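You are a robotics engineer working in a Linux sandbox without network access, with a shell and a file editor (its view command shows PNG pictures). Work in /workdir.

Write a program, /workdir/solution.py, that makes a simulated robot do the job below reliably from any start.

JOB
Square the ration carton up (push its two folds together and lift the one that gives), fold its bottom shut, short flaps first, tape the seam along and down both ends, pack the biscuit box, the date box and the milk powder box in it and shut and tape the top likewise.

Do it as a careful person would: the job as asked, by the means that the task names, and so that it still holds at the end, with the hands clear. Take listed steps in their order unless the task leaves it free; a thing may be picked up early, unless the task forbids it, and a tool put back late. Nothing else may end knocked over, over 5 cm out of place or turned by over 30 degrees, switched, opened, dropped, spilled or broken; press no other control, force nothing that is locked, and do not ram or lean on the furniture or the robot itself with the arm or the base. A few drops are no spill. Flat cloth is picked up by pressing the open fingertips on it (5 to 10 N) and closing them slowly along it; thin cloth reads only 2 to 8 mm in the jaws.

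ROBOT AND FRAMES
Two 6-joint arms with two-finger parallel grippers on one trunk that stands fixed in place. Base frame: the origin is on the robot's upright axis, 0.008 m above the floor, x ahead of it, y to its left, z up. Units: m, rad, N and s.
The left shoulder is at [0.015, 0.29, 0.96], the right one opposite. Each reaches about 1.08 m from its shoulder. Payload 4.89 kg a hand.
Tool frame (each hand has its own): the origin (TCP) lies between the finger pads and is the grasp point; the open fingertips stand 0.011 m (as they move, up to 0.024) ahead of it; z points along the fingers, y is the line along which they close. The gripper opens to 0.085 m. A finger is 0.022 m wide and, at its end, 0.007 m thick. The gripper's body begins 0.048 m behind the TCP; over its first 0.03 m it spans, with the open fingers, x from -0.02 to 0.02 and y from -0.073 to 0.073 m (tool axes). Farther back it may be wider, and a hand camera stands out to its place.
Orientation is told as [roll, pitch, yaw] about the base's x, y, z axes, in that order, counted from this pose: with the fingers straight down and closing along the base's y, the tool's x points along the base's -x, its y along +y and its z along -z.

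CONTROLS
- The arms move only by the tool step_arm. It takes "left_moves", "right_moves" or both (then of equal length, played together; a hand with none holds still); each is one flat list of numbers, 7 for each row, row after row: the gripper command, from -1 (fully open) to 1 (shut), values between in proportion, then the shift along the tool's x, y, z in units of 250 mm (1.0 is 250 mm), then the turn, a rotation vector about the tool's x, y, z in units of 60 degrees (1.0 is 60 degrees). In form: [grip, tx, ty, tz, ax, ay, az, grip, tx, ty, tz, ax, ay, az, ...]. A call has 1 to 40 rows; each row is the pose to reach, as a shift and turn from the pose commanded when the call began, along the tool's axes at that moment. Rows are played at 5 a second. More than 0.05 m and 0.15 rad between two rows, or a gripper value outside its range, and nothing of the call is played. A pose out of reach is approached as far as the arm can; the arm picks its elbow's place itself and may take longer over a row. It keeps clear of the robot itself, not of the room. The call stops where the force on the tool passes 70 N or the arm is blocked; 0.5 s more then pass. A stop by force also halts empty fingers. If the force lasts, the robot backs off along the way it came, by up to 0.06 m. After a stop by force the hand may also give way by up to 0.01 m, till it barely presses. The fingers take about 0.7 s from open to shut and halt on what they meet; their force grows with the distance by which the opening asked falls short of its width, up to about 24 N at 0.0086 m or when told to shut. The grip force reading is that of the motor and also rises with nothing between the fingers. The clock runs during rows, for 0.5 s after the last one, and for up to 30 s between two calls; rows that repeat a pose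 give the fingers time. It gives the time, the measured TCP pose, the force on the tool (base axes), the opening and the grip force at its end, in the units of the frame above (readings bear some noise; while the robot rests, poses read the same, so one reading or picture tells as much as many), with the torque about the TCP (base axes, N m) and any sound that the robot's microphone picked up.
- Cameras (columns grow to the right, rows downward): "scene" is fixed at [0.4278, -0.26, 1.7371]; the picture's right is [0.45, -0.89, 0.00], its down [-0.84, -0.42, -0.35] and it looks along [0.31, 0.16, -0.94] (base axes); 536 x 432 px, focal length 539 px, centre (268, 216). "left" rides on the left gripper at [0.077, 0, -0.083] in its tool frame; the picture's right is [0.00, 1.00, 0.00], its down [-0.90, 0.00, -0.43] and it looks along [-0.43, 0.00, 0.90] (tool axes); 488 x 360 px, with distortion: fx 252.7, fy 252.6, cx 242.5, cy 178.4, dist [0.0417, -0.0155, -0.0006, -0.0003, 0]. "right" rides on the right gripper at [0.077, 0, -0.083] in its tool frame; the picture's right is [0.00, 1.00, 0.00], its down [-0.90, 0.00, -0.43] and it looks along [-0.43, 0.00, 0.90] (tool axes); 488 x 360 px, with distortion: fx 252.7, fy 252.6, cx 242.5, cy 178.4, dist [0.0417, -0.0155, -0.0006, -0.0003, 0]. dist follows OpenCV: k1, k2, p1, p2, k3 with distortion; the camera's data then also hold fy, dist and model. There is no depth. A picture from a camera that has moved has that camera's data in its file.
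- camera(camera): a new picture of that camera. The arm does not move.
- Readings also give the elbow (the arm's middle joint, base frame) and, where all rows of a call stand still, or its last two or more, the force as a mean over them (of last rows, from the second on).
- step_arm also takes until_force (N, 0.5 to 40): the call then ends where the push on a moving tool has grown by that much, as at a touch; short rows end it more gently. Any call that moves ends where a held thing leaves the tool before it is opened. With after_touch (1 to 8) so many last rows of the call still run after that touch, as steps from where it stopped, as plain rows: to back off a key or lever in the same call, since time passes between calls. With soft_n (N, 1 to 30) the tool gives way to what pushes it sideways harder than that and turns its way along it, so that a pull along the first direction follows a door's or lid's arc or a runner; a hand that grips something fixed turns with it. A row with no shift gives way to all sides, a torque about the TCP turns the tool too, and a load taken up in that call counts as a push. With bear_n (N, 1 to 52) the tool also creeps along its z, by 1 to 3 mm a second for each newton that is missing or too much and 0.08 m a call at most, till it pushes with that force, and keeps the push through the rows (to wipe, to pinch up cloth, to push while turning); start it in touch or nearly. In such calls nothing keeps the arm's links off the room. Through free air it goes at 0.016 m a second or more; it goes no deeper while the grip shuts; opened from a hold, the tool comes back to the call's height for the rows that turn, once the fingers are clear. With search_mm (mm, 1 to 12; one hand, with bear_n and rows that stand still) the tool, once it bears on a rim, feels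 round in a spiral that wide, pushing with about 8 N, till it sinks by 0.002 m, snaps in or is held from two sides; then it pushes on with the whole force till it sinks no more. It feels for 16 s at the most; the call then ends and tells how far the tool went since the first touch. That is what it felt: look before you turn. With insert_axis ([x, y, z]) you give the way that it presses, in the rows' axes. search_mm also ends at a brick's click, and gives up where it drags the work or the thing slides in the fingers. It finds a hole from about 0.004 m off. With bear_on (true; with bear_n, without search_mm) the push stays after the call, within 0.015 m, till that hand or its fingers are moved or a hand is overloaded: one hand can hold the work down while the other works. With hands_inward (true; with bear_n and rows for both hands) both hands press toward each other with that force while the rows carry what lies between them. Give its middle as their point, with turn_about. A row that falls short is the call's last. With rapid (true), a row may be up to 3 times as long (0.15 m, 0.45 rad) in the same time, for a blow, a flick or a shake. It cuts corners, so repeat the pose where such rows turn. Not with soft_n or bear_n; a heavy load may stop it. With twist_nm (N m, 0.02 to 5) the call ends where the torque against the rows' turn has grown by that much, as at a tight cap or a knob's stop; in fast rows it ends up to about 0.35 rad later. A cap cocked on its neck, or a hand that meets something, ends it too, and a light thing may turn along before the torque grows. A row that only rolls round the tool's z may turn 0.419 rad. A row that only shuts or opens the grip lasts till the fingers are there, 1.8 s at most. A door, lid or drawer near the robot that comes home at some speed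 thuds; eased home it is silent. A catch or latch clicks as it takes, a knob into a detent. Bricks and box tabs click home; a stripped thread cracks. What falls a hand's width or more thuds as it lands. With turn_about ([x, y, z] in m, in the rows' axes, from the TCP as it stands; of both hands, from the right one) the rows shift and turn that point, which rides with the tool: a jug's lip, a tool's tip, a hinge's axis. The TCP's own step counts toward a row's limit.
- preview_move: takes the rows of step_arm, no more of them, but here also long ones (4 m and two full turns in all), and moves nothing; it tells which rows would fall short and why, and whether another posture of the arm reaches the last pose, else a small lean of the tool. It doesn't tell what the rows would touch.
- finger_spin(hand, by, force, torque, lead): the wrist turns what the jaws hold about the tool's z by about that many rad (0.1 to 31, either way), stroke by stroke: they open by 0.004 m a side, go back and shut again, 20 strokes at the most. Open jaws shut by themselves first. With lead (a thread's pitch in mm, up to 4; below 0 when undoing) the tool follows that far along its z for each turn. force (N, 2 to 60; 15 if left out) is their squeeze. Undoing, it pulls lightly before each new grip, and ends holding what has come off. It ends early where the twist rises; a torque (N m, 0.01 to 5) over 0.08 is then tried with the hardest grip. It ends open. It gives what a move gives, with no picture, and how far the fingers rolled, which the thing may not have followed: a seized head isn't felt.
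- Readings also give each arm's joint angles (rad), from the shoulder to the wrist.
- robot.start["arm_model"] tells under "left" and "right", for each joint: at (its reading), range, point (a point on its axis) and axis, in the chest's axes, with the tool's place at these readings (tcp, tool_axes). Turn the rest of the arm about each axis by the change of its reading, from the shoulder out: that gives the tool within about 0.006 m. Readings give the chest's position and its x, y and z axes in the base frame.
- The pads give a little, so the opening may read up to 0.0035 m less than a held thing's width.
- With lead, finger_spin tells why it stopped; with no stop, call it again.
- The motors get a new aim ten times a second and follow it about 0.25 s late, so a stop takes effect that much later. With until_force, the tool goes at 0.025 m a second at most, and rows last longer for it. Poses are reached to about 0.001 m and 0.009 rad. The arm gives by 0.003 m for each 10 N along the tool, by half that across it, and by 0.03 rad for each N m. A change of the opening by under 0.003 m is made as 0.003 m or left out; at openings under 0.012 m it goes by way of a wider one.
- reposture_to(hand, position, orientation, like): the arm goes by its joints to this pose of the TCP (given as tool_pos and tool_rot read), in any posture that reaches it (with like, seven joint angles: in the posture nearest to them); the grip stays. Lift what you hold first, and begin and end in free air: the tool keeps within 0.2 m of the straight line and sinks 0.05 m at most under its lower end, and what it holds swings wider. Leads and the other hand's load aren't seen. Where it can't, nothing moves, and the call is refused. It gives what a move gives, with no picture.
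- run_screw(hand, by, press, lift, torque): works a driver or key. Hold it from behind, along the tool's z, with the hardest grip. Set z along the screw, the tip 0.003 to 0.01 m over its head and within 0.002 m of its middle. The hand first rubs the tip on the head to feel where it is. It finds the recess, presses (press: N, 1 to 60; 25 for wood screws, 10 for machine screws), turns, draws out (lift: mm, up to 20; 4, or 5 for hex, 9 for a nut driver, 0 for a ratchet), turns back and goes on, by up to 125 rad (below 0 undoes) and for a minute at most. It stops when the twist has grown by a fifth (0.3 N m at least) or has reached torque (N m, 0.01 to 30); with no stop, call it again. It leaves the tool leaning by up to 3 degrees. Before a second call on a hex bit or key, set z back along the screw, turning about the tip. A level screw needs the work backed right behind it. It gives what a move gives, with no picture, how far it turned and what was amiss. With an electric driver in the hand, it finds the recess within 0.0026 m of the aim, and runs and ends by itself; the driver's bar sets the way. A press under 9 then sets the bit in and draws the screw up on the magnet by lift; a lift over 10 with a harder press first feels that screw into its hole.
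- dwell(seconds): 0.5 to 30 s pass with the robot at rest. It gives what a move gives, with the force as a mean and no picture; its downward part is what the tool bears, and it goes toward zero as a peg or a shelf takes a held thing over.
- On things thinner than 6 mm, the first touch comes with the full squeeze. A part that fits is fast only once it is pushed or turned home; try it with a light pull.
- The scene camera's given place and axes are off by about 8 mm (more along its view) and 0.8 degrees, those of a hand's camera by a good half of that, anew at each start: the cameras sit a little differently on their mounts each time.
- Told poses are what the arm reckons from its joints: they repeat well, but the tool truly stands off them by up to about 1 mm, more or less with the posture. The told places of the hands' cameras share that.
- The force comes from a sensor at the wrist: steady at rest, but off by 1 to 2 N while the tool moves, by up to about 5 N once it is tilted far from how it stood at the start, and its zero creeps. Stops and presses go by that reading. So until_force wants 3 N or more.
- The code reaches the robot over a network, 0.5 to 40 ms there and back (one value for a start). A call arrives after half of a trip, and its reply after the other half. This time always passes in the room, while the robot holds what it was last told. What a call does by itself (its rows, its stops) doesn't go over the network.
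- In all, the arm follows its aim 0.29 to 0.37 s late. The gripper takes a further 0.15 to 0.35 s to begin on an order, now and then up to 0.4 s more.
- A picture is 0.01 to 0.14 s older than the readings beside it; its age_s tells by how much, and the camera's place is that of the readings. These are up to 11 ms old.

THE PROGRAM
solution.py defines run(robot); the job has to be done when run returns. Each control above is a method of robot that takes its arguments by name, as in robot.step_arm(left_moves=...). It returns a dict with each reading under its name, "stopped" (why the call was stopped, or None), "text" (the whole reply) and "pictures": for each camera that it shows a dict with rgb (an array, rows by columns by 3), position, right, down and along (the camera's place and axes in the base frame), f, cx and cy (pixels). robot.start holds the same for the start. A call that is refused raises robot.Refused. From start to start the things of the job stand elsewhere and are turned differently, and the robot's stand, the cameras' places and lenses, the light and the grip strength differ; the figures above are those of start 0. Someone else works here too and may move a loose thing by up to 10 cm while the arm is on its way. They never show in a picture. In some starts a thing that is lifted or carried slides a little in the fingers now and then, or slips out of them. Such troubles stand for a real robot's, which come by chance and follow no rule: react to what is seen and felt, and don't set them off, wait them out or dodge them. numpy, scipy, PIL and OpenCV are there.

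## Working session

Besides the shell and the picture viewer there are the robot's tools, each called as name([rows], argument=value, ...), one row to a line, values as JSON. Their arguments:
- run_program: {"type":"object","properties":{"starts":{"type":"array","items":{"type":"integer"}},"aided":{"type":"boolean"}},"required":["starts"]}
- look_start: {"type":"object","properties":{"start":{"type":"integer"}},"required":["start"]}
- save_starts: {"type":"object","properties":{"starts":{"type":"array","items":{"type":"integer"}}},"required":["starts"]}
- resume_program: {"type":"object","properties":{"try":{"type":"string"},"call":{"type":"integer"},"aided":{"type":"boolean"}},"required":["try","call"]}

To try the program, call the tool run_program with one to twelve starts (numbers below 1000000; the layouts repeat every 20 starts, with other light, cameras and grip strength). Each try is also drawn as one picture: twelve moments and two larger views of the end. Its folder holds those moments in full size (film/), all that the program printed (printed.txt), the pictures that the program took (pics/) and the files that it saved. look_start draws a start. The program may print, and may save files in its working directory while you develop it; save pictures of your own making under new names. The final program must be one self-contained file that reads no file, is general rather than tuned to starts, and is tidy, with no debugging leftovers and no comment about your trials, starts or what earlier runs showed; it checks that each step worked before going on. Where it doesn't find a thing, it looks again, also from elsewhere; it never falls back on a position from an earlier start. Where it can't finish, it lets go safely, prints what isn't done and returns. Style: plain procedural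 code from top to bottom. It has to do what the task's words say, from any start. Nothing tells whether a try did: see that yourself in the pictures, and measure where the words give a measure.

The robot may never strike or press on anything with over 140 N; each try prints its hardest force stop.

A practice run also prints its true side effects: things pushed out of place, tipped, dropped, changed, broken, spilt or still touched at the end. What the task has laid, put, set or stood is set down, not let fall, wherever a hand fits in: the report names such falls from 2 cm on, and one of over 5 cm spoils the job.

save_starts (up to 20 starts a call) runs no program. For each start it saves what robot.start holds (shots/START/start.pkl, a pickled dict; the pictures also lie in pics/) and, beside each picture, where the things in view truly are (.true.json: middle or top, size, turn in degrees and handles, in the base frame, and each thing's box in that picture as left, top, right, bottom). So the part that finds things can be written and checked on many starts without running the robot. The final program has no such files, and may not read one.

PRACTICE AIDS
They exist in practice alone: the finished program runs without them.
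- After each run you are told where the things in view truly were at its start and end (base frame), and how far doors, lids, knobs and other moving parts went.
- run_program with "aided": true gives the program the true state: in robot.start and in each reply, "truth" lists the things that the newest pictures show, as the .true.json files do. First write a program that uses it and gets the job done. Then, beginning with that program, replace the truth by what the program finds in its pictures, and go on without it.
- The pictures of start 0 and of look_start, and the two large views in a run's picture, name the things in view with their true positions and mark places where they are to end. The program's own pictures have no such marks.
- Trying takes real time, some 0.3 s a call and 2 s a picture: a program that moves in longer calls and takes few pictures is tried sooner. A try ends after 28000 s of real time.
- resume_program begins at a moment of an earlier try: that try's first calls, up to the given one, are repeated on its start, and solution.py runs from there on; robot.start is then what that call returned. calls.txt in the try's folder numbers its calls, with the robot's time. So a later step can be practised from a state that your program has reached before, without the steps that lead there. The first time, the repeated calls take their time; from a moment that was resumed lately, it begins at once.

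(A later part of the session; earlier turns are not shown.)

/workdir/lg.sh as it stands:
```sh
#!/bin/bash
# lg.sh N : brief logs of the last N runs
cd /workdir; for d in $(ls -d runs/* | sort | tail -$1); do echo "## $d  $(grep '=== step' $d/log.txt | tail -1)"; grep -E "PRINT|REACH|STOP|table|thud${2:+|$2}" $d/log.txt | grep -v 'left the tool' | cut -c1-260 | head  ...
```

```bash
cd /workdir && cat p3.py
```

```text
# ---------------------------------------------------------------- looking around

def search(hand, name, guess):
    """Look all over the table for a thing, first with the scene camera, then from several places with the hand's."""
    go_home(hand)
    found = see(picture('scene'), name, guess, 0.7)
    for x, y in ((0, 0), (0.15, 0.2), (0, 0.4), (0.25, 0.45)):
        if not found:
            go(hand, shifted(home(hand), [x, y * SIDE[hand], 0]))
            found = see(picture(hand), name, guess, 0.7)
    require(found, 'the %s is nowhere to be seen' % name)
    return found


def look_at(hand, name, *outlines):
    """Find a thing with the hand's camera over it, a little aside if glare hides it. The carton may have several outlines."""
    S['opening'][hand] = 0.085
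    aside = np.zeros(3)
    for bearing in range(0, 600, 120):
        before = THINGS[name]
        go(hand, viewpoint(hand, dict(before, at=before['at'] + aside)))
        pic = picture(hand)
        found = [see(pic, name, dict(before, size=size), 0.15) for size in outlines or [before['size']]]
        if not any(found):
            THINGS[name] = search(hand, name, before) if aside.any() else before
            aside = 0.05 * heading(bearing)
            continue
        THINGS[name] = max(filter(None, found), key=lambda thing: thing['fit'])
        if np.linalg.norm(THINGS[name]['at'] - before['at']) < 0.03:
            return THINGS[name]
    raise RuntimeError('the %s cannot be made out from above' % name)


def confirm(hand, name):
    """A last look before the hand closes in, in case someone has moved the thing."""
    found = see(picture(hand), name, THINGS[name], 0.15)
    require(found and np.linalg.norm(found['at'] - THINGS[name]['at']) < 0.012, 'the %s has been moved' % name)


def survey():
    """Find the things and the table's edges."""
    move({hand: home(hand) for hand in SIDE})
    pics = [picture(camera) for camera in ('scene', 'left', 'right')]
    ahead = block([0.6, -0.15], heading(-90), FLAT)
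    for name in ('carton', 'leaflet', 'tape gun', *BOXES):
        hand = 'left' if name in BOXES else 'right'
        THINGS[name] = see(pics[0], name, ahead, 0.7) or search(hand, name, ahead)
        go_home(hand)
    S['table top'] = see_table(pics)


def feel_table():
    """Touch a bare spot of the table to learn its height."""
    spots = itertools.product(places_near(dict(THINGS['carton'], size=(0.05, 0.07, 0)), 0.02, 0.6, [0]), SIDE)
    spot, hand = next(((spot, hand) for spot, hand in spots if exceed(clearances(spot, obstacles()), 0.04) and
                       room(hand, flat_pose(hand, spot, 0, 0), None, obstacles()) > 0.03), (None, None))
    require(spot, 'there is no bare spot to feel the table at')
    S['opening'][hand] = 0.05
    go(hand, flat_pose(hand, spot, 0, 0.06))
    require(touch_down(hand, 0.11) and S[hand][0][2] < S['table'] + 0.047, 'the table is not where the cameras show it')
    S['table'] = measured(hand)[0][2] - 0.022
    for name, thing in THINGS.items():
        THINGS[name] = block(thing['at'], thing['axis'], thing['size'])
    nudge({hand: 0.08 * UP})


def calibrate(hand):
    """Learn how the cameras sit on their mounts, from how a box seems to shift as the hand's camera turns over it."""
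    go_home(other(hand))
    name = min(BOXES, key=lambda name: abs(np.linalg.norm(THINGS[name]['at'] - shoulder(hand)) - 0.6))
    box = look_at(hand, name)
    outward = level(box['at'] - shoulder(hand))
    sights = []
    for axis in (outward, -outward, outward):
        go(hand, viewpoint(hand, box, [axis]))
        sights.append(see(picture(hand), name, box, 0.04))
    require(all(sights) and np.linalg.norm(sights[0]['at'] - sights[2]['at']) < 0.003, 'the %s has been moved' % name)
    place = (sights[1]['at'] + sights[2]['at']) / 2
    S['mount'][hand] = S[hand][1].T @ (place - sights[2]['at'])
    go_home(hand)
    from_scene = see(picture('scene'), name, box, 0.04)
    if from_scene:
        S['mount']['scene'] = S['mount']['scene'] + place - from_scene['at']


# ---------------------------------------------------------------- handling the boxes and the gun

def attempt(hands, step, *arguments):
    """Do a step. After a mishap, clear these hands and do it again; each step begins from what it finds."""
    for tries_left in (3, 2, 1, 0):
        try:
            return step(*arguments)
        except RuntimeError as trouble:
            if not tries_left:
                raise
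            print('Trying again, since', trouble)
            clear_hands(*hands)


def clear_hands(*hands):
    """Let go of the carton; then, the upper hand first, draw back, put back what it carries and go home."""
    for hand in hands:
        if not S['load'][hand] and S['opening'][hand] < 0.07:
            grip({hand: S['reply'][hand + '_grip_width'] + 0.012})
    for hand in sorted(hands, key=lambda hand: -S[hand][0][2]):
        if any(distance(S[hand][0], thing) < 0.04 for thing in obstacles()):
            nudge({hand: 0.01 * UP - 0.04 * S[hand][1][:, 2]}, 0.01)
            nudge({hand: 0.04 * UP}, 0.02)
        if S['load'][hand] == 'tape gun':
            put_gun_back()
        elif S['load'][hand]:
            set_box_down(hand, THINGS[S['load'][hand]], S['tilt'], 0.06)
        go_home(hand)


def box_grasps(box):
    """The ways to take a box that are within reach, the plainest first: hand, tilt, and the box by either end."""
    for tilt, hand in itertools.product((0, 20, 35), SIDE):
        away = np.copysign(1, box['axis'] @ (box['at'] - shoulder(hand)))
        for turned in (dict(box, axis=sign * box['axis']) for sign in (away, -away)):
            if all(room(hand, box_pose(turned, tilt, lift), None, obstacles(*BOXES)) > 0.01 for lift in (0, 0.1)):
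                yield hand, tilt, turned


def pick_box(name):
    """Take a box with a light grip and lift it. Gives the hand."""
    hand = next(box_grasps(THINGS[name]), ['left'])[0]
    go_home(other(hand))
    grasp = next(box_grasps(look_at(hand, name)), None)
    require(grasp, 'the %s is out of reach' % name)
    hand, S['tilt'], box = grasp
    THINGS[name] = box
    go_home(other(hand))
    go(hand, box_pose(box, S['tilt'], 0.08))
    confirm(hand, name)
    S['opening'][hand] = BOXES[name][1] + 0.02
    move({hand: box_pose(box, S['tilt'], 0.045)}, 0.01)
    approach({hand: box_pose(box, S['tilt'], 0)})
    for opening in np.arange(BOXES[name][1] - 0.003, BOXES[name][2] - 0.006, -0.003):
        grip({hand: opening})
        if holding(hand):
            S['load'][hand] = name
            nudge({hand: 0.06 * UP}, 0.015)
            return hand
    raise RuntimeError('the fingers missed the ' + name)


def set_box_down(hand, place, tilt, height):
    """Bring the box over a place at this height, lower it till it stands, and let go."""
    go(hand, box_pose(place, tilt, height))
    touched = move({hand: box_pose(place, tilt, 0.012)}, 0.005, 7) or touch_down(hand, 0.03)
    require(touched and S[hand][0][2] < box_pose(place, tilt, 0.045)[0][2], 'the box did not come down on its place')
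    THINGS[S['load'][hand]], S['load'][hand] = place, None
    grip({hand: S['opening'][hand] + 0.012})
    nudge({hand: height * UP}, 0.02)


def parked(name, box, zones, margin):
    """Whether the box lies apart from the others and the zones, where the left hand takes it from straight above."""
    return exceed(clearances(box, [*(grown(THINGS[n], 0.01, 0.015) for n in BOXES if n != name), *zones]), margin) and \
        next(box_grasps(dict(box, at=box['at'] + margin * level(box['at'] - shoulder('left')))), [])[:2] == ('left', 0)


def park_box(name, zones):
    """Set a box down clear of the zones. One that the left hand cannot take is first brought within its reach."""
    hand = pick_box(name)
    places = places_near(THINGS[name], 0.02, 0.5, range(-90, 91, 30))
    for margin, place in itertools.product((0.025, 0.01), places):
        if parked(name, place, [THINGS['carton'], *(zones if hand == 'left' else [])], margin) and \
                all(room(hand, box_pose(place, S['tilt'], lift), None, obstacles()) > 0.015 for lift in (0, 0.1)):
            return set_box_down(hand, place, S['tilt'], 0.06)
    raise RuntimeError('there is no room to set the %s aside' % name)


def clear_zones(zones):
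    """Set aside the boxes that are in the way, first the one with most room for the fingers."""
    def finger_room(name):
        fingers = footprint(dict(THINGS[name], size=(0.045, 0.09, 0)))
        return min(distance(fingers, THINGS[n]).min() for n in BOXES if n != name)

    for _ in range(2 * len(BOXES)):
        in_the_way = [name for name in BOXES if not parked(name, THINGS[name], zones, 0.0)]
        if in_the_way:
            attempt(SIDE, park_box, max(in_the_way, key=finger_room), zones)


def lying_gun_pose(lift):
    gun = THINGS['tape gun']
    position, axes = gun_pose(gun['at'] - block_axes(gun) @ GUN_MIDDLE + lift * UP, block_axes(gun))
    return position, turn(UP, S['swivel']) @ axes


def look_at_gun():
    """Find the gun, and the firmest hold on its handle that the arm reaches: well slanted, and square to it."""
    look_at('right', 'tape gun')
    for S['slant'], S['swivel'] in itertools.product(range(48, 0, -4), (0, 4, -4, 8, -8)):
        if all(room('right', lying_gun_pose(lift)) > 0.012 for lift in (0, 0.05, 0.09)):
            return
    raise RuntimeError('the tape gun is out of reach')


def pick_gun():
    look_at_gun()
    go('right', lying_gun_pose(0.09))
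    confirm('right', 'tape gun')
    S['opening']['right'] = 0.055
    move({'right': lying_gun_pose(0.05)}, 0.01)
    approach({'right': lying_gun_pose(0)})
    grip({'right': 0.0})
    require(0.017 < S['reply']['right_grip_width'] < 0.027, "the fingers missed the tape gun's handle")
    S['load']['right'] = 'tape gun'
    nudge({'right': 0.08 * UP}, 0.015)


def put_gun_back():
    go('right', lying_gun_pose(0.06))
    require(move({'right': lying_gun_pose(-0.01)}, 0.003, 6), 'the tape gun did not come down on the table')
    S['load']['right'] = None
    grip({'right': 0.055})
    nudge({'right': 0.08 * UP}, 0.02)


# ---------------------------------------------------------------- handling the carton

def carry(shift, degrees=0.0, axis=UP, contact=(0, 0, 0)):
    """Move both hands as one: shift them, and turn them about the middle between their points of contact."""
    middle = np.mean([S[hand][0] + S[hand][1] @ contact for hand in SIDE], axis=0)
    count = 1 + int(max(np.linalg.norm(shift) / 0.012, abs(degrees) / 3))
    turns = [(t, turn(axis, t * degrees)) for t in np.arange(1, count + 1) / count]
    play({hand: [(middle + t * shift + r @ (S[hand][0] - middle), r @ S[hand][1]) for t, r in turns] for hand in SIDE})


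def hover_over_flat(flat):
    """Both hands over the flat carton's two halves, leaning only where they would not reach otherwise."""
    for hand in SIDE:
        poses = [flat_pose(hand, flat, 0.14, 0.137 + 0.022 * np.sin(np.radians(tilt)), tilt) for tilt in (0, 15, 30)]
        S['opening'][hand] = 0.085
        go(hand, max(poses, key=lambda pose: min(room(hand, pose), 0.02)))
    confirm('right', 'carton')
    S['opening'].update(left=0.05, right=0.05)


def choose_sites():
    """Choose where to square the carton and where to shut it."""
    look_at_gun()
    S['squaring site'] = find_site(look_at('right', 'carton'), squaring_poses)
    S['site'] = find_site(block([0.53, 0.03], heading(160), BOTTOM_OPEN), closing_poses)


def make_room():
    """Set boxes aside and slide the flat carton to where both hands can square it."""
    goal = S['squaring site']
    for tolerance in (0.008, 0.012, 0.016, 0.02, 0.03):
        go_home('left')
        flat = look_at('right', 'carton')
        clear_zones([between(flat, goal, 0.3), between(flat, goal, 0.6), grown(goal, 0.05, 0.01), grown(S['site'], 0.04, 0.04),
                     *low_parts(goal, squaring_poses), *low_parts(S['site'], closing_poses)])
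        if offset(flat, goal) < tolerance:
            return flat
        hover_over_flat(flat)
        nudge({hand: -0.12 * UP for hand in SIDE}, 0.02)
        tare(*SIDE)
        for hand in SIDE:
            press({hand: -UP}, 10)
        carry(goal['at'] - flat['at'], angle_from(flat['axis'], goal['axis']))
        nudge({hand: 0.05 * UP for hand in SIDE}, 0.01)
        THINGS['carton'] = goal
    raise RuntimeError('the flat carton does not slide to its place')


def push_folds_together():
    """Squeeze the flat carton between its two folds and lift the right one, till the walls stand."""
    flat = make_room()
    inward = {hand: -SIDE[hand] * flat['axis'] for hand in SIDE}
    hover_over_flat(flat)
    move({hand: flat_pose(hand, flat, FLAT[0] / 2 + 0.012, 0.025) for hand in SIDE}, 0.025)
    approach({hand: flat_pose(hand, flat, FLAT[0] / 2 + 0.012, 0.0015) for hand in SIDE})
    tare(*SIDE)
    nudge({hand: 0.01 * inward[hand] for hand in SIDE}, 0.002)
    press(inward, 32)
    squeeze = (S['left'][0] - fold_pose('left', flat, 0)[0]) @ flat['axis']
    angles = [*np.linspace(2.5, 10, 20), *np.linspace(11, 30, 15), *np.linspace(32, 85, 25)]
    play({hand: [fold_pose(hand, flat, a, np.interp(a, [6, 30], [squeeze, 0])) for a in angles] for hand in SIDE})
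    play({hand: [fold_pose(hand, flat, a) for a in np.linspace(85, 10, 25)] for hand in SIDE})
    nudge({hand: 0.02 * UP - 0.03 * inward[hand] for hand in SIDE}, 0.01)
    nudge({hand: 0.13 * UP for hand in SIDE})
    S['flat'], THINGS['carton'] = flat, dict(flat, size=(*FLAT[:2], 0.12))


def square_up():
    """Open the carton, pin it down and bend its creases past square, further each time, till the walls stay upright."""
    if THINGS['carton']['size'] == FLAT:
        push_folds_together()
    flat = S['flat']
    tube = block(flat['at'] - HALF_WIDTH * flat['axis'], flat['axis'], TUBE)
    S['opening']['left'] = 0.04
    go_home('right')
    go('left', pin_pose(flat, 0.165, 0.06))
    approach({'left': pin_pose(flat, 0.12, 0.012)})
    tare('left')
    press({'left': -UP}, 12)
    wall, bend = 25, 128
    for _ in range(7):
        S['opening']['right'] = 0.05
        go('right', shifted(fold_pose('right', flat, wall - 15), 0.08 * UP + 0.03 * flat['axis']))
        move({'right': fold_pose('right', flat, wall - 15)}, 0.02)
        play({'right': [fold_pose('right', flat, a) for a in np.linspace(wall - 15, bend, 40)]})
        S['reply'] = S['robot'].dwell(seconds=20)
        play({'right': [fold_pose('right', flat, a) for a in np.linspace(bend, 60, 20)]})
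        nudge({'right': 0.1 * UP})
        THINGS['carton'] = tube
        require(look_at('right', 'carton', TUBE, FLAT)['size'] == TUBE, 'the carton still lies flat')
        shear = (THINGS['carton']['at'] - tube['at']) @ flat['axis']
        wall = np.degrees(np.arccos(np.clip(shear / (2 * HALF_WIDTH), -1, 1)))
        if wall > 86:
            break
        bend = min(bend + 0.7 * (90 - wall), 155)
    go_home('right')
    move({'left': pin_pose(flat, 0.12, 0.015)}, 0.004)
    move({'left': pin_pose(flat, 0.165, 0.06)}, 0.02)
    require(abs(wall - 90) < 12, "the carton's walls do not stay upright")


def tip_over(middle, across, half, landing):
    """Squeeze two walls about this middle, lift the carton, tip it a quarter turn away and set it down."""
    inward = {hand: -SIDE[hand] * across for hand in SIDE}
    for hand in ('right', 'left'):
        S['opening'][hand] = 0.06
        go(hand, roll_pose(hand, middle, across, half + 0.05, 40))
    approach({hand: roll_pose(hand, middle, across, half + 0.008, 40) for hand in SIDE})
    tare(*SIDE)
    press(inward, 10)
    carry((S['table'] + 0.205 - middle[2]) * UP)
    require(push(inward) > 3, 'the carton slipped from between the hands')
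    carry(np.zeros(3), -90, across, (-0.011, 0, 0.019))
    require(push(inward) > 3, 'the carton slipped from between the hands')
    carry((landing + 0.012 - 0.205) * UP)
    nudge({hand: -0.022 * UP for hand in SIDE}, 0.0015, 3.5)
    nudge({hand: -0.05 * inward[hand] for hand in SIDE}, 0.005)


def tip_carton(before, after):
    """Tip the carton from one way of standing to the next, and see that it stands so."""
    for _ in range(3):
        go_home('left')
        carton = look_at('right', 'carton', before, after)
        at, axis = carton['at'], carton['axis']
        if carton['size'] == after:
            return
        if after == BOTTOM_OPEN:
            tip_over(at + 0.089 * UP, axis, HALF_LENGTH, 0.136)
        elif after == ON_END:
            tip_over(at + 0.135 * UP, leftward(axis), HALF_WIDTH, 0.124)
            at = at + 0.041 * axis
        else:
            at = at - 0.041 * axis
            tip_over(at + 0.124 * UP, leftward(axis), HALF_WIDTH, 0.054)
        THINGS['carton'] = block(at, axis, after)
    raise RuntimeError('the carton does not tip over')


def bring_to_site():
    """Carry the open carton by its short flaps to the site, unless it stands there."""
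    for _ in range(4):
        go_home('left')
        carton, site = look_at('right', 'carton'), S['site']
        carton['axis'] = np.copysign(1, carton['axis'] @ heading(125)) * carton['axis']
        if offset(carton, site) < 0.02:
            return carton
        for hand in ('right', 'left'):
            S['opening'][hand] = 0.07
            go(hand, carry_pose(hand, carton, 0.07))
        approach({hand: carry_pose(hand, carton, 0) for hand in SIDE})
        for opening in (0.012, 0.0):
            grip({hand: opening for hand in SIDE})
        for shift, degrees in ((0.07 * UP, 0), (site['at'] - carton['at'], angle_from(carton['axis'], site['axis'])), (-0.05 * UP, 0)):
            require(all(holding(hand) for hand in SIDE), 'the fingers have no hold on the short flaps')
            carry(shift, degrees)
        THINGS['carton'] = dict(site, size=carton['size'])
        nudge({hand: -0.022 * UP for hand in SIDE}, 0.002, 4)
        grip({hand: 0.04 for hand in SIDE})
        nudge({hand: 0.07 * UP for hand in SIDE}, 0.02)
    raise RuntimeError('the carton does not come to stand at its site')


def shut_flaps():
    """Fold the short flaps, then the long ones. The left hand stays, holding them down across the seam."""
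    carton = bring_to_site()

    def come_to(hand, flap, opening):
        S['opening'][hand] = opening
        go(hand, shifted(flap_pose(carton, flap, 0, 0.02), 0.07 * UP))
        approach({hand: flap_pose(carton, flap, 0, 0.02)})
        move({hand: flap_pose(carton, flap, 0)}, 0.008)

    def fold(hand, flap, start, end):
        play({hand: [flap_pose(carton, flap, angle) for angle in np.linspace(start, end, (end - start) // 4 + 1)]})

    come_to('right', 'far', 0.085)
    come_to('left', 'near', 0.0)
    angles = np.linspace(0, 94, 30)
    play({'right': [flap_pose(carton, 'far', angle) for angle in angles],
          'left': [flap_pose(carton, 'near', np.interp(angle, [0, 30, 65], [0, 35, 95])) for angle in angles]})
    nudge({'left': 0.11 * UP + 0.05 * carton['axis']})

    S['opening']['left'] = 0.045
    move({'left': flap_pose(carton, 'corner', 0, 0.06)})
    move({'left': flap_pose(carton, 'corner', 0)}, 0.015)
    for opening in (0.012, 0.0):
        grip({'left': opening})
    require(holding('left'), 'the fingers missed the long flap')
    fold('left', 'corner', 0, 62)
    left = -leftward(carton['axis'])
    nudge({'right': 0.02 * UP + 0.005 * left}, 0.005)
    nudge({'right': 0.06 * UP + 0.01 * left})
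    S['opening']['right'] = 0.0
    move({'right': flap_pose(carton, 'right', 62, 0.04)})
    tare('right')
    move({'right': flap_pose(carton, 'right', 62, -0.001)}, 0.006)
    grip({'left': 0.015})
    move({'left': flap_pose(carton, 'corner', 62, 0.06)}, 0.015)
    fold('right', 'right', 62, 90)
    press({'right': -UP}, 10)

    move({'left': shifted(flap_pose(carton, 'corner', 30, 0.09), 0.06 * UP)})
    S['opening']['left'] = 0.05
    move({'left': shifted(flap_pose(carton, 'left', 0, 0.02), 0.06 * UP)})
    tare('left')
    move({'left': flap_pose(carton, 'left', 0, 0.018)}, 0.02)
    fold('left', 'left', 0, 90)
    nudge({'left': -0.006 * UP}, 0.003)
    nudge({'right': 0.1 * UP - 0.05 * left}, 0.02)
    press({'left': -UP}, 24)
    THINGS['carton'] = dict(carton, size=BOTTOM_SHUT if carton['size'] == BOTTOM_OPEN else TOP_SHUT)
    require(abs(measured('left')[0][2] - flap_pose(carton, 'left', 90)[0][2]) < 0.006, 'the flaps do not lie flat')


def lay_tape(start, end, way, tilt):
    """Roll the gun along the carton between two places, pressing it on; the tape is heard coming off the roll."""
    carton = THINGS['carton']
    first, last = tape_pose(carton, *start, tilt), tape_pose(carton, *end, tilt)
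    strokes = round(np.linalg.norm(last[0] - first[0]) / 0.02)
    for force in (6, 8, 11):
        move({'right': shifted(first, -0.02 * way)}, 0.008)
        tare('right')
        S['heard'].clear()
        press({'right': way}, force, 0.035)
        for _ in range(strokes):
            nudge({'right': (last[0] - first[0]) / strokes}, 0.004)
            press({'right': way}, force)
        move({'right': shifted(last, -0.02 * way)}, 0.004)
        if S['heard'].count('rip') > strokes:
            return
    raise RuntimeError('the tape does not take')


def tape_seam():
    """One strip: up the far end, along the seam and down the near end, where it is torn off on the gun's blade."""
    carton = THINGS['carton']
    near, left = carton['axis'], -leftward(carton['axis'])
    wall = HALF_LENGTH + HALF_BOARD
    pick_gun()
    go('right', tape_pose(carton, -wall - 0.03, 0.05, GUN_UPRIGHT))
    press({'left': -UP}, 24)
    lay_tape((-wall, -0.053), (-wall, -0.01), near, GUN_UPRIGHT)
    move({'right': tape_pose(carton, -wall - 0.014, 0.02, GUN_UPRIGHT)}, 0.004)
    lay_tape((-0.112, 0), (-0.01, 0), -UP, GUN_UPRIGHT)

    nudge({'left': 0.03 * UP + 0.01 * near}, 0.005)
    nudge({'left': 0.1 * left + 0.03 * UP})
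    go('left', steady_pose(carton, 0.04))
    move({'left': steady_pose(carton, 0.004)}, 0.01)
    tare('left')
    press({'left': -UP}, 24)
    lay_tape((0.01, 0), (0.112, 0), -UP, GUN_UPRIGHT)
    move({'right': tape_pose(carton, wall + 0.02, 0.016, GUN_UPRIGHT)}, 0.004)
    move({'right': tape_pose(carton, wall + 0.02, 0.016, GUN_LEANING)})
    lay_tape((wall, -0.012), (wall, -0.012), -near, GUN_LEANING)
    lay_tape((wall, -0.033), (wall, -0.053), -near, GUN_LEANING)
    move({'right': tape_pose(carton, wall + 0.04, 0.1, GUN_LEANING - 20)}, 0.008)
    require('snap' in S['heard'], 'the tape did not tear off')
    nudge({'left': 0.06 * UP + 0.02 * left}, 0.008)
    put_gun_back()


def spread_boxes(carton):
    """Open the fingers between the two boxes in the carton, which slides them apart for the third."""
    gap = berth(carton, BOXES['date box'], 0)
    S['opening']['left'] = 0.0
    go('left', box_pose(gap, 0, 0.2))
    approach({'left': box_pose(gap, 0, 0.008)})
    for opening in (0.03, 0.06, 0.08, 0.06):
        grip({'left': opening})
    nudge({'left': 0.2 * UP}, 0.02)


def pack(name, along):
    """Lay a box across the carton's floor, this far from the middle, unless it lies in there already."""
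    go_home('right')
    carton = look_at('left', 'carton')
    inside = see(picture('left'), name, carton, 0.12)
    if inside and distance(inside['at'], carton) < 0:
        THINGS[name] = inside
        return
    if along == 0:
        spread_boxes(carton)
    require(pick_box(name) == 'left' and S['tilt'] == 0, 'the %s is beyond the left hand' % name)
    set_box_down('left', berth(carton, BOXES[name], along), 0, 0.22)


def run(robot):
    S.update(robot=robot, reply=robot.start, table=ROUGH_TABLE_HEIGHT, heard=[], cast={}, zero={}, slant=48,
             mount=dict.fromkeys(['scene', *SIDE], np.zeros(3)), opening=dict.fromkeys(SIDE, 0.085), load=dict.fromkeys(SIDE))
    S.update({hand: measured(hand) for hand in SIDE})
    THINGS.clear()
    steps = [('finding the things', SIDE, survey),
             ('feeling the table', SIDE, feel_table),
             ('setting up the left camera', SIDE, calibrate, 'left'),
             ('setting up the right camera', SIDE, calibrate, 'right'),
             ('measuring the things', SIDE, survey),
             ('choosing where to work', SIDE, choose_sites),
             ('squaring the carton up', SIDE, square_up),
             ('standing it bottom up', SIDE, tip_carton, TUBE, BOTTOM_OPEN),
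             ('shutting the bottom', SIDE, shut_flaps),
             ('taping the bottom', ['right'], tape_seam),
             ('tipping the carton on its end', SIDE, tip_carton, BOTTOM_SHUT, ON_END),
             ('standing it upright', SIDE, tip_carton, ON_END, TOP_OPEN),
             ('bringing it within reach', SIDE, bring_to_site),
             ('packing the biscuit box', SIDE, pack, 'biscuit box', -0.04),
             ('packing the date box', SIDE, pack, 'date box', 0.04),
             ('packing the milk powder box', SIDE, pack, 'milk powder box', 0),
             ('shutting the top', SIDE, shut_flaps),
             ('taping the top', ['right'], tape_seam)]
    try:
        while steps:
            attempt(*steps[0][1:])
            del steps[0]
        print('The carton is packed and taped.')
    except (RuntimeError, robot.Refused) as trouble:
        print('Stopped, since %s. Not done: %s.' % (trouble, ', '.join(step[0] for step in steps)))
    with contextlib.suppress(RuntimeError, robot.Refused):
        clear_hands(*SIDE)
```

```bash
cd /workdir && cat dev.py && ./lg.sh 3 "" 12
```

```text
# ======================= development wrapper
import pickle, base64, traceback, time, json, builtins
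np.set_printoptions(precision=3, suppress=True, linewidth=200)
LOG = open('log.txt', 'w'); D = {'n': 0, 'T': {}}
def log(*a):
    builtins.print('%4d' % D['n'], *a, file=LOG); LOG.flush()
class Proxy:
    def __init__(self, r): self.r = r; self.start = r.start; self.Refused = r.Refused
    def __getattr__(self, k):
        def f(**a):
            D['n'] += 1; r = getattr(self.r, k)(**a)
            if k == 'camera':
                D['new'] = {t['name'].replace('ration carton ', ''): t for t in r.get('truth', [])}; D['T'].update(D['new'])
                pickle.dump((r['pictures'][a['camera']], a['camera'], D['new'], {k: v for k, v in S.items() if k not in ('robot', 'reply')}, {k: v for k, v in S['reply'].items() if k != 'pictures'}, dict(THINGS)), open('cam%04d.pkl' % D['n'], 'wb')) if KEEP else None
            elif r.get('stopped') and 'as much as' not in r['stopped']: log('STOP', r['stopped'][:110])
            elif 'out of reach' in r['text']: log('REACH', [l for l in r['text'].split('\n') if 'reach' in l])
            if 'heard' in r['text']: log('  ', [l for l in r['text'].split('\n') if 'heard' in l], r['right_wrist_force']) if VERBOSE or 'rip' not in r['text'].split('heard')[1][:6] else None
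            return r
        return f
def flaps():
    return ' '.join('%s=%.0f' % (''.join(w[0] for w in n.split()), t['now']) for n, t in sorted(D.get('new', {}).items()) if 'now' in t and abs(t['now']) >= 1.5)
def true_of(name, size):
    T = D.get('new', {})
    if name != 'carton':
        t = T.get('red tape gun' if name == 'tape gun' else name)
        return t and (np.array(t['centre']), t['yaw'])
    t = T.get('ration carton')
    if t and size == FLAT: return np.array(t['centre']) + 0.087 * heading(t['yaw']), t['yaw']
    if t and size == TUBE: return np.array(t['centre']), t['yaw']
    if 'left wall' in T and 'right wall' in T and size != ON_END:
        a, b = np.array(T['left wall']['centre']), np.array(T['right wall']['centre'])
        return (a + b) / 2, angle_from(heading(0), level(b - a))
_see = see
def see(pic, name, guess, reach):
    f = _see(pic, name, guess, reach); t = f and true_of(name, f['size']); e = ''
    if t: e = 'ERR %s mm %.1f deg' % (np.round(1000 * (f['at'] - t[0]) @ block_axes(f))[:2], (angle_from(heading(t[1]), f['axis']) + 90) % 180 - 90)
    log('see', name, f and '%s %.0f h%.3f fit %.2f' % (f['at'][:2], angle_from(heading(0), f['axis']), f['size'][2], f['fit']), e, flaps() if name == 'carton' else '')
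    return f
_press = press
def press(ways, force, *a):
    p = {h: S[h][0] for h in ways}; n = D['n']; _press(ways, force, *a)
    if VERBOSE: log('press', '+'.join(ways), '%.1f/%d' % (push(ways), force), 'went %.1f' % np.mean([1000 * (S[h][0] - p[h]) @ ways[h] for h in ways]), 'calls', D['n'] - n, *[measured(h)[0] for h in ways])
_grip = grip
def grip(o):
    _grip(o)
    if VERBOSE: log('grip', o, [(S['reply'][h + '_grip_width'], S['reply'][h + '_gripper_force']) for h in o])
_find_site = find_site
def find_site(*a):
    f = _find_site(*a); log('site', f['at'][:2], '%.0f' % angle_from(heading(0), f['axis']), 'off %.3f margin %.3f' % (offset(f, a[0]), min(site_gaps(f, a[1]))), S['slant'], S['swivel']); return f
def print(*a):
    import sys, builtins
    e = sys.exc_info()[1]
    log('PRINT', *a, [(f.name, f.lineno) for f in traceback.extract_tb(e.__traceback__)][1:] if e else '', [S['reply'][h + '_wrist_force'] for h in SIDE] if e else ''); builtins.print(*a)
    if e: S['robot'].camera(camera='scene')
def ends():
    go_home('left'); c = THINGS['carton']; S['opening']['right'] = 0.085
    for sg in (-1, 1):
        for d, tilt, yaw, h in itertools.product((0.27, 0.22, 0.19), (0, 15, -15), (0, 30, -30, 60, -60, 90), (0.16, 0.24)):
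            y = turn(UP, yaw) @ leftward(-sg * c['axis'])
            p = placed(c['at'] + sg * d * c['axis'] + (c['size'][2] + h) * UP, frame(lean(leftward(y), tilt), y), CAMERA_ON_TOOL)
            if room('right', p, *surroundings('right')) > 0.03:
                go('right', p); pic = picture('right')
                P = c['at'] + sg * 0.124 * c['axis'] + (c['size'][2] + np.arange(0.02, -0.09, -0.001))[:, None, None] * UP + np.arange(-0.06, 0.06, 0.001)[None, :, None] * leftward(c['axis'])
                D.setdefault('ends', []).append(sample(pic, pic['rgb'], P)); break
        if sg < 0:
            go('right', viewpoint('right', c)); pic = picture('right')
            D.setdefault('ends', []).append(sample(pic, pic['rgb'], plane(c['at'] + c['size'][2] * UP, c['axis'], 0.14, 0.001)[85:195]))
    cv2.imwrite('tape.png', np.hstack([255 * (e / np.percentile(e, 80) * 0.7).clip(0, 1) for e in D['ends']])[..., ::-1].astype(np.uint8))
_attempt = attempt
def attempt(hands, step, *a):
    if step is park_box: return _attempt(hands, step, *a)
    if 'i' not in D:
        S['robot'] = Proxy(S['robot']); D['i'] = -1; D['first'] = 0
        if RESUME:
            D['first'], D['n'], s, t = pickle.loads(base64.b64decode(RESUME)); S.update(s); THINGS.update(t)
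    i = D['i'] = D['i'] + 1
    if i < D['first'] or i > LAST + 1: return
    pickle.dump((i, D['n'], {k: v for k, v in S.items() if k not in ('robot', 'reply')}, dict(THINGS)), open('state%02d.pkl' % i, 'wb'))
    if i > LAST: return
    log('=== step', i, step.__name__, 't=%.0f' % S['reply']['time_s'])
    _attempt(hands, step, *a)
    if i == 3: log('table %.4f' % S['table'], [t['foot_top_z'][0] for n, t in D['T'].items() if n == 'date box'], {h: np.round(m * 1000, 1) for h, m in S['mount'].items()})
    if step is tape_seam: ends()
_lay_tape = lay_tape
def lay_tape(*a):
    n = D['n']; _lay_tape(*a); log('taped', a[0], a[1], ' '.join(S['heard']), 'calls', D['n'] - n)
## runs/044_start11   215 === step 9 tape_seam t=609
   4 === step 1 feel_table t=3
  30 table 0.7341 [0.735] {'scene': array([-3., 13.,  0.]), 'left': array([ 3.5, -1.2,  1.1]), 'right': array([-0.7, -1.4, -0.2])}
 320 PRINT Trying again, since the tape does not take [('tape_seam', 1236), ('lay_tape', 1388), ('lay_tape', 1212)] [[-1.7, -0.3, 23.1], [2.2, 2.0, -4.5]]
 427 PRINT Trying again, since the tape does not take [('tape_seam', 1236), ('lay_tape', 1388), ('lay_tape', 1212)] [[-1.8, -0.4, 25.5], [2.1, 2.2, -3.8]]
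 534 PRINT Trying again, since the tape does not take [('tape_seam', 1236), ('lay_tape', 1388), ('lay_tape', 1212)] [[-0.8, -0.5, 25.3], [0.4, 2.2, -4.9]]
 638 PRINT Stopped, since the tape does not take. Not done: taping the bottom, tipping the carton on its end, standing it upright, bringing it within reach, packing the biscuit box, packing the date box, packing the milk powder box, shutting the top, taping th
## runs/044_start13    38 === step 6 square_up t=103
   4 === step 1 feel_table t=2
  30 table 0.7308 [0.732] {'scene': array([ -1.5, -11.4,   0. ]), 'left': array([0.3, 2.1, 0.1]), 'right': array([ 0.6, -3.3,  0.2])}
 137 REACH ["left hand out of reach, approached as far as the arm can: row 2 (row 2: the arm would meet the robot's body; short by 0.004 m and 0.0 rad)"]
 138 REACH ["left hand out of reach, approached as far as the arm can: row 2 (row 2: the arm would meet the robot's body; short by 0.003 m and 0.0 rad)"]
 139 REACH ["left hand out of reach, approached as far as the arm can: row 2 (row 2: the arm would meet the robot's body; short by 0.003 m and 0.0 rad)"]
 140 REACH ["left hand out of reach, approached as far as the arm can: row 2 (row 2: the arm would meet the robot's body; short by 0.003 m and 0.0 rad)"]
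 140 PRINT Trying again, since a hand did not find the surface that it was to press on [('square_up', 1059), ('press', 1343), ('press', 309), ('require', 213)] [[0.0, 0.5, 2.9], [0.7, 0.0, 0.1]]
 146 REACH ["left hand out of reach, approached as far as the arm can: row 1 (row 1: the arm would meet the robot's body; short by 0.011 m and 0.017 rad)"]
 146 PRINT Stopped, since a pose was out of reach. Not done: squaring the carton up, standing it bottom up, shutting the bottom, taping the bottom, tipping the carton on its end, standing it upright, bringing it within reach, packing the biscuit box, packing t
 150 REACH ["left hand out of reach, approached as far as the arm can: row 1 (row 1: the arm would meet the robot's body; short by 0.01 m and 0.0 rad)"]
## runs/044_start7   196 === step 9 tape_seam t=533
   4 === step 1 feel_table t=3
  28 table 0.7312 [0.732] {'scene': array([1.1, 1.2, 0. ]), 'left': array([-3.6, -6.8, -1.1]), 'right': array([-3.7, -1.3, -1.1])}
 201 REACH ["right hand out of reach, approached as far as the arm can: row 2 (row 2: the arm would meet the robot's body; short by 0.006 m and 0.0 rad)"]
 201 PRINT Trying again, since a pose was out of reach [('tape_seam', 1220), ('pick_gun', 965), ('move', 279), ('play', 256), ('require', 213)] [[-0.9, -0.9, 22.5], [0.6, -0.1, 0.5]]
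 209 REACH ["right hand out of reach, approached as far as the arm can: row 2 (row 2: the arm would meet the robot's body; short by 0.009 m and 0.0 rad)"]
 209 PRINT Trying again, since a pose was out of reach [('tape_seam', 1220), ('pick_gun', 965), ('move', 279), ('play', 256), ('require', 213)] [[-0.6, -1.4, 22.6], [-1.0, -0.6, 0.4]]
 219 REACH ["right hand out of reach, approached as far as the arm can: row 2 (row 2: the arm would meet the robot's body; short by 0.004 m and 0.0 rad)"]
 219 PRINT Trying again, since a pose was out of reach [('tape_seam', 1220), ('pick_gun', 965), ('move', 279), ('play', 256), ('require', 213)] [[-1.0, -1.3, 22.4], [-0.7, -1.1, 0.6]]
 227 REACH ["right hand out of reach, approached as far as the arm can: row 2 (row 2: the arm would meet the robot's body; short by 0.008 m and 0.0 rad)"]
 227 PRINT Stopped, since a pose was out of reach. Not done: taping the bottom, tipping the carton on its end, standing it upright, bringing it within reach, packing the biscuit box, packing the date box, packing the milk powder box, shutting the top, taping t
```

```bash
cd /workdir && cat ed.py off.py fk.sh && ls && ls runs/044_start7
```

```text
def sub(f,*pairs):
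    s=open('/workdir/'+f).read()
    for a,b in zip(pairs[::2],pairs[1::2]):
        assert s.count(a)==1,(s.count(a),a)
        s=s.replace(a,b)
    open('/workdir/'+f,'w').write(s)
def fn(f,name,new):
    s=open('/workdir/'+f).read(); a=s.index('def '+name+'(')
    b=s.find('\n\n\n',a); b=len(s)-1 if b<0 else b
    s=s[:a]+new.strip('\n')+s[b:] if new.strip() else s[:a]+s[b+3:]
    open('/workdir/'+f,'w').write(s)
import os
if os.path.exists("/workdir/v/a.png"): os.remove("/workdir/v/a.png")
import pickle, sys, glob, time
exec(open('/workdir/p1.py').read()+open('/workdir/p2.py').read()+open('/workdir/p3.py').read())
from ortho import mont, Image
np.set_printoptions(precision=3,suppress=True,linewidth=200)
class Fake:
    def __init__(s,p,c): s.r={'pictures':{c:p}}
    def camera(s,camera): return s.r
def rundir(r): return glob.glob('/workdir/runs/%03d_start%s'%(int(str(r).split('.')[0]), str(r).split('.')[1] if '.' in str(r) else '*'))[0]
def load(run,c):
    raw,cam,T,s,r,th=pickle.load(open(rundir(run)+'/cam%04d.pkl'%int(c),'rb')); S.clear(); S.update(s,reply=r,robot=Fake(raw,cam)); S['mount'].setdefault(cam,np.zeros(3)); THINGS.clear(); THINGS.update(th)
    return picture(cam),T
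def show(pic): return (255*(pic['rgb']/255.)**0.7).astype(np.uint8)
def draw(im,pic,f,col=(255,0,0),top=True):
    for z in (0,f['size'][2]) if top else (0,):
        P=f['at']+(np.array([[-.5,-.5,0],[.5,-.5,0],[.5,.5,0],[-.5,.5,0]])*f['size'])@block_axes(f).T+z*UP
        cv2.polylines(im,[np.stack(project(pic,P),-1).round().astype(np.int32)],True,col,1)
#!/bin/bash
cd /workdir; export OMP_NUM_THREADS=1; A=(); B=(); i=0
for a in "$@"; do if ((i++ % 2)); then B+=($a); else A+=($a); fi; done
python3 fake.py ${A[@]} > /tmp/a.txt 2>&1 & python3 fake.py ${B[@]} > /tmp/b.txt 2>&1; wait; cat /tmp/a.txt /tmp/b.txt | cut -c1-220
__pycache__
dev.py
e.py
e1.py
e10.py
e11.py
e12.py
e13.py
e14.py
e2.py
e3.py
e4.py
e5.py
e6.py
e7.py
e8.py
e9.py
ed.py
fake.py
fk.sh
keep.py
last.sh
lg.sh
lib0.py
log.txt
mk.sh
mont.py
off.py
ortho.py
p1.py
p2.py
p3.py
pics
runs
shots
sl.sh
solution.py
start0
t1.py
t10.py
t11.py
t12.py
t13.py
t14.py
t15.py
t16.py
t17.py
t18.py
t19.py
t2.py
t3.py
t4.py
t5.py
t6.py
t7.py
t8.py
t9.py
v
vc.py
vp.py
calls.txt
cam0002.pkl
cam0003.pkl
cam0004.pkl
cam0009.pkl
cam0011.pkl
cam0013.pkl
cam0015.pkl
cam0018.pkl
cam0020.pkl
cam0022.pkl
cam0024.pkl
cam0026.pkl
cam0028.pkl
cam0030.pkl
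cam0031.pkl
cam0032.pkl
cam0034.pkl
cam0036.pkl
cam0038.pkl
cam0041.pkl
cam0043.pkl
cam0054.pkl
cam0056.pkl
cam0068.pkl
cam0082.pkl
cam0085.pkl
cam0112.pkl
cam0120.pkl
cam0126.pkl
cam0142.pkl
cam0145.pkl
cam0161.pkl
cam0198.pkl
cam0200.pkl
cam0202.pkl
cam0206.pkl
cam0208.pkl
cam0210.pkl
cam0215.pkl
cam0218.pkl
cam0220.pkl
cam0224.pkl
cam0226.pkl
cam0228.pkl
film
film.png
log.txt
pics
printed.txt
solution.py
state00.pkl
state01.pkl
state02.pkl
state03.pkl
state04.pkl
state05.pkl
state06.pkl
state07.pkl
state08.pkl
state09.pkl
```

```bash
cd /workdir && awk '$1>=215 && $1<=325' runs/044_start11/log.txt | cut -c1-200
```

```text
 215 press left 22.3/24 went 8.7 calls 3 [ 0.624 -0.129  0.945]
 215 === step 9 tape_seam t=609
 217 see tape gun [ 0.534 -0.515] -34 h0.058 fit 0.82 ERR [2. 0.] mm 1.1 deg 
 219 see tape gun [ 0.534 -0.515] -34 h0.058 fit 0.65 ERR [2. 0.] mm 0.8 deg 
 222 grip {'right': 0.0} [(0.0221, 36.0)]
 224 press left 22.9/24 went 0.0 calls 0 [ 0.624 -0.129  0.945]
 236    ['heard: rip'] [4.6, 0.6, -4.4]
 239 press right 5.3/6 went 20.5 calls 14 [ 0.848 -0.16   1.06 ]
 240    ['heard: rip'] [5.3, 0.2, -4.9]
 241 press right 4.9/6 went 0.4 calls 1 [ 0.847 -0.16   1.082]
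 242    ['heard: rip'] [6.2, 0.3, -5.3]
 242 press right 5.7/6 went 0.0 calls 0 [ 0.847 -0.16   1.104]
 243 taped (-0.124, -0.053) (-0.124, -0.01) rip rip rip calls 19
 252    ['heard: rip'] [1.1, 1.1, 3.0]
 253 press right 6.6/6 went 13.2 calls 8 [ 0.834 -0.158  1.121]
 254    ['heard: rip'] [1.2, 0.8, 2.7]
 258 press right 6.8/6 went 0.5 calls 4 [ 0.814 -0.156  1.121]
 259    ['heard: rip'] [1.5, 1.1, 2.8]
 260 press right 7.0/6 went -0.4 calls 1 [ 0.794 -0.153  1.121]
 261    ['heard: rip'] [1.8, 0.8, 2.4]
 261 press right 6.8/6 went 0.0 calls 0 [ 0.774 -0.15   1.121]
 262    ['heard: rip'] [1.4, 1.2, 3.0]
 264 press right 6.1/6 went 0.0 calls 2 [ 0.754 -0.147  1.121]
 265    ['heard: rip'] [1.0, 1.0, 2.4]
 265 press right 6.8/6 went 0.0 calls 0 [ 0.734 -0.145  1.121]
 266 taped (-0.112, 0) (-0.01, 0) rip rip rip rip rip rip calls 22
 267 STOP stopped in row 6 (left hand): the held thing left the tool; the commanded pose is now the measured one
 276 press left 22.6/24 went 19.0 calls 5 [ 0.656 -0.055  0.946]
 283    ['heard: rip'] [1.1, 1.2, 0.2]
 284 press right 5.8/6 went 13.1 calls 7 [ 0.713 -0.142  1.122]
 285    ['heard: rip'] [1.5, 1.4, 2.3]
 285 press right 6.7/6 went 0.0 calls 0 [ 0.693 -0.14   1.121]
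 286    ['heard: rip'] [1.7, 1.2, 2.9]
 291 press right 6.3/6 went 0.2 calls 5 [ 0.673 -0.137  1.121]
 292    ['heard: rip'] [1.1, 1.0, 2.6]
 292 press right 7.0/6 went 0.0 calls 0 [ 0.653 -0.134  1.121]
 293    ['heard: rip'] [1.5, 0.6, 3.2]
 296 press right 6.9/6 went -0.3 calls 3 [ 0.633 -0.131  1.121]
 297    ['heard: rip'] [1.4, 0.7, 2.2]
 297 press right 6.6/6 went 0.0 calls 0 [ 0.613 -0.128  1.121]
 298 taped (0.01, 0) (0.112, 0) rip rip rip rip rip rip calls 22
 300    ['heard: rip'] [2.2, 2.0, -4.3]
 305 press right 5.4/6 went 6.1 calls 4 [ 0.4   -0.098  1.049]
 311 press right 7.6/8 went 7.9 calls 4 [ 0.401 -0.098  1.05 ]
 319 press right 10.4/11 went 11.9 calls 6 [ 0.403 -0.098  1.049]
 320 PRINT Trying again, since the tape does not take [('tape_seam', 1236), ('lay_tape', 1388), ('lay_tape', 1212)] [[-1.7, -0.3, 23.1], [2.2, 2.0, -4.5]]
 322    ['heard: snap'] [1.1, 0.7, -4.1]
 325 grip {'right': 0.055} [(0.0548, 0.1)]
```

```bash
cd /workdir && awk '$1>=120' runs/044_start13/log.txt | cut -c1-200; grep site runs/044_start13/log.txt; sed -n 135,141p runs/044_start13/calls.txt | cut -c1-400; awk '$1>=196 && $1<=203' runs/044_start7/log.txt | cut -c1-200; cat fake.py
```

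```text
 124 press left+right 33.4/32 went 14.6 calls 3 [0.517 0.278 0.756] [ 0.416 -0.14   0.754]
 127 STOP stopped in row 8 (left hand): the held thing left the tool; the commanded pose is now the measured one
 128 STOP stopped in row 1 (left hand): the held thing left the tool; the commanded pose is now the measured one
 137 REACH ["left hand out of reach, approached as far as the arm can: row 2 (row 2: the arm would meet the robot's body; short by 0.004 m and 0.0 rad)"]
 138 REACH ["left hand out of reach, approached as far as the arm can: row 2 (row 2: the arm would meet the robot's body; short by 0.003 m and 0.0 rad)"]
 139 REACH ["left hand out of reach, approached as far as the arm can: row 2 (row 2: the arm would meet the robot's body; short by 0.003 m and 0.0 rad)"]
 140 REACH ["left hand out of reach, approached as far as the arm can: row 2 (row 2: the arm would meet the robot's body; short by 0.003 m and 0.0 rad)"]
 140 PRINT Trying again, since a hand did not find the surface that it was to press on [('square_up', 1059), ('press', 1343), ('press', 309), ('require', 213)] [[0.0, 0.5, 2.9], [0.7, 0.0, 0.1]]
 142 grip {'left': 0.052000000000000005} [(0.052, 0.0)]
 143 grip {'right': 0.0624} [(0.0624, 0.0)]
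 146 REACH ["left hand out of reach, approached as far as the arm can: row 1 (row 1: the arm would meet the robot's body; short by 0.011 m and 0.017 rad)"]
 146 PRINT Stopped, since a pose was out of reach. Not done: squaring the carton up, standing it bottom up, shutting the bottom, taping the bottom, tipping the carton on its end, standing it upright, 
 148 grip {'left': 0.064} [(0.064, 0.1)]
 149 grip {'right': 0.0744} [(0.0744, 0.1)]
 150 REACH ["left hand out of reach, approached as far as the arm can: row 1 (row 1: the arm would meet the robot's body; short by 0.01 m and 0.0 rad)"]
  34 === step 5 choose_sites t=93
  38 site [0.465 0.07 ] -104 off 0.329 margin 0.024 48 0
  38 site [ 0.445 -0.035] 138 off 0.183 margin 0.012 48 0
135 330.6 s step_arm
136 331.8 s step_arm
137 332.9 s step_arm
138 334.0 s step_arm
139 335.1 s step_arm
140 336.2 s step_arm
141 336.2 s camera
 196 press left 23.2/24 went 5.9 calls 2 [0.483 0.049 0.943]
 196 === step 9 tape_seam t=533
 198 see tape gun [ 0.489 -0.475] -8 h0.058 fit 0.84 ERR [2. 0.] mm 0.4 deg 
 200 see tape gun [ 0.489 -0.476] -8 h0.058 fit 0.81 ERR [ 2. -1.] mm 0.2 deg 
 201 REACH ["right hand out of reach, approached as far as the arm can: row 2 (row 2: the arm would meet the robot's body; short by 0.006 m and 0.0 rad)"]
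 201 PRINT Trying again, since a pose was out of reach [('tape_seam', 1220), ('pick_gun', 965), ('move', 279), ('play', 256), ('require', 213)] [[-0.9, -0.9, 22.5], [0.6, -0.1, 0.5]]
 203 grip {'right': 0.0672} [(0.0672, 0.1)]
# kinematic dry run: python3 fake.py layout[:seed]... ; a run id like 42.13 uses its survey pictures
import pickle, sys, time, traceback, inspect
exec(open('p1.py').read()+open('p2.py').read()+open('p3.py').read())
np.set_printoptions(precision=3,suppress=True,linewidth=200)
class Refused(Exception): pass
W={}
def where():
    return '/'.join('%s:%d'%(f.name,f.lineno) for f in traceback.extract_stack() if f.filename=='<string>' and f.name not in ('run','attempt','play','move','nudge','approach','go_home'))
def note(k,v,lim):
    if v<lim and v<W.get(k,(9,))[0]: W[k]=(round(float(v),3),where())
class Robot:
    Refused=Refused
    def __init__(s): s.P={h:home(h) for h in SIDE}; s.t=0; s.start=s.reply()
    def reply(s):
        r={'stopped':None,'text':'heard: rip, rip, rip, snap','time_s':s.t}
        for h in SIDE:
            r.update({h+'_tool_pos':s.P[h][0],h+'_tool_rot':Rotation.from_matrix(s.P[h][1]@np.diag([-1,1,-1.])).as_euler('xyz'),h+'_wrist_force':np.zeros(3),h+'_grip_width':0.022,h+'_gripper_force':5})
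        return r
    def dwell(s,seconds): s.t+=seconds; return s.reply()
    def step_arm(s,until_force=None,**m):
        m={k[:-6]:np.reshape(v,(-1,7)) for k,v in m.items()}; P0=dict(s.P); s.t+=0.5
        for i in range(len(next(iter(m.values())))):
            s.t+=0.2
            for h,r in m.items():
                p=P0[h][0]+P0[h][1]@r[i,1:4]*0.25,P0[h][1]@Rotation.from_rotvec(r[i,4:]*np.radians(60)).as_matrix()
                if np.linalg.norm(p[0]-s.P[h][0])>0.05 or Rotation.from_matrix(p[1].T@s.P[h][1]).magnitude()>0.15 or abs(r[i,0])>1: raise Refused('row '+where())
                s.P[h]=p
            A={h:arm_balls(h,s.P[h],S['load'][h]) for h in SIDE}
            for h in m:
                q=joints(h,s.P[h]); note('reach '+h,-9 if q is None else np.minimum(q-JOINT_RANGE[:,0],JOINT_RANGE[:,1]-q).min(),0.02)
                if q is None: continue
                a=A[h]
                for n in THINGS:
                    if n in S['load'].values(): continue
                    b=a if n=='leaflet' else a[:24] if n=='carton' else a[[*range(26),30]]+[0,0,0.015*(n=='tape gun'),0]
                    note(n,(distance(b[:,:3],THINGS[n])-b[:,3]).min(),0.005) if not (n=='carton' and 'pack' in where()) else 0
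                note('stand',(np.maximum(a[:,0]-0.18,a[:,2]-0.8)-a[:,3]).min(),0.005)
            if all(a is not None for a in A.values()): note('arms',arms_apart(A['left'][:31],A['right'][:31]),0.003)
        return s.reply()
def see(pic,name,guess,reach):
    t=THINGS.get(name) or T0[name]
    if name=='carton' and t['size']!=guess['size']: return None
    return dict(t,fit=0.8)
picture=lambda c:None
see_table=lambda p:TB
def press(ways,force,reach=0): nudge({h:w*0.008 for h,w in ways.items()},0.004) if 'lay_tape' not in where() or reach else 0
push=lambda w:9
_rq=require
def require(c,t): _rq(c or 'lie flat' in t,t)
def plan(name,zones):
    im=np.full((330,420,3),255,np.uint8); px=lambda P:np.stack([(0.85-P[...,1])/0.004,(1.3-P[...,0])/0.004],-1).round().astype(np.int32)
    for f,col in [(S['table top'],(0,160,0))]+[(z,(255,0,0)) for z in zones]+[(t,(0,0,255)) for t in THINGS.values()]:
        cv2.polylines(im,[px(f['at']+(np.array([[-.5,-.5,0],[.5,-.5,0],[.5,.5,0],[-.5,.5,0]])*f['size'])@block_axes(f).T)],True,col,1)
    for h in SIDE: cv2.circle(im,tuple(map(int,px(shoulder(h)))),int(0.9/0.004),(150,150,150),1)
    cv2.imwrite('v/plan%s.png'%name,im)
_move=move
def move(g,step=0.04,until_force=None):
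    _move(g,max(step,0.02),until_force); return until_force==6
def touch_down(h,d,force=4): nudge({h:-(0.06 if d==0.11 else 0.012)*UP}); return True
_fs=find_site
def find_site(*a):
    f=_fs(*a); SITES.setdefault(a[1].__name__[0],'%s %.0f m%.3f'%(f['at'][:2].round(2),angle_from(heading(0),f['axis']),min(site_gaps(f,a[1])))); SITES['gun']=S['slant'],S['swivel']; return f
_go=go
def go(h,goal):
    try: _go(h,goal)
    except RuntimeError:
        a=surroundings(h); builtins.print('   go',h,S[h][0],goal[0],joints(h,S[h]),joints(h,goal),room(h,S[h],*a),room(h,goal,*a),[leg(h,S[h],shifted(S[h],z*UP)) is not None for z in (0.05,0.1,0.2)]); raise
_pb=park_box
def park_box(*a): SITES['parks']=SITES.get('parks',0)+1; plan(arg,a[1]); _pb(*a)
import builtins
def print(*a):
    e=sys.exc_info()[1]
    if e: builtins.print('   !!',e,[(f.name,f.lineno) for f in traceback.extract_tb(e.__traceback__)][1:]); raise SystemExit
for arg in sys.argv[1:]:
    s,_,seed=arg.partition(':'); S.clear(); W.clear(); SITES={}; t0=time.time()
    T0,TB=pickle.load(open(f'v/things{s}.pkl','rb'))
    if 'tape gun' not in T0:
        import json,glob
        g=[t for f in glob.glob(f'shots/{s}/pics/*.true.json') for t in (lambda j:j if isinstance(j,list) else j['things'])(json.load(open(f))) if 'gun' in t['name']]
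        T0['tape gun']=dict(at=np.array([*g[0]['centre'][:2],0.74]),axis=heading(g[0]['yaw']),size=GUN_SIZE) if g else dict(at=T0['carton']['at']+0.33*T0['carton']['axis'],axis=leftward(T0['carton']['axis']),size=GUN_SIZE)
    if seed:
        g=np.random.default_rng(int(seed)); sh=np.append(g.normal(0,0.008,2),0)
        for t in (*T0.values(),TB): t['at']=t['at']+sh+np.append(g.normal(0,0.005,2),0); t['axis']=turn(UP,g.normal(0,1))@t['axis']
    R=Robot()
    try: run(R)
    except SystemExit: pass
    builtins.print(arg,SITES,'t=%.0f cpu=%.0f'%(R.t,time.time()-t0),*['\n      %s %s'%kv for kv in W.items()],flush=True)
```

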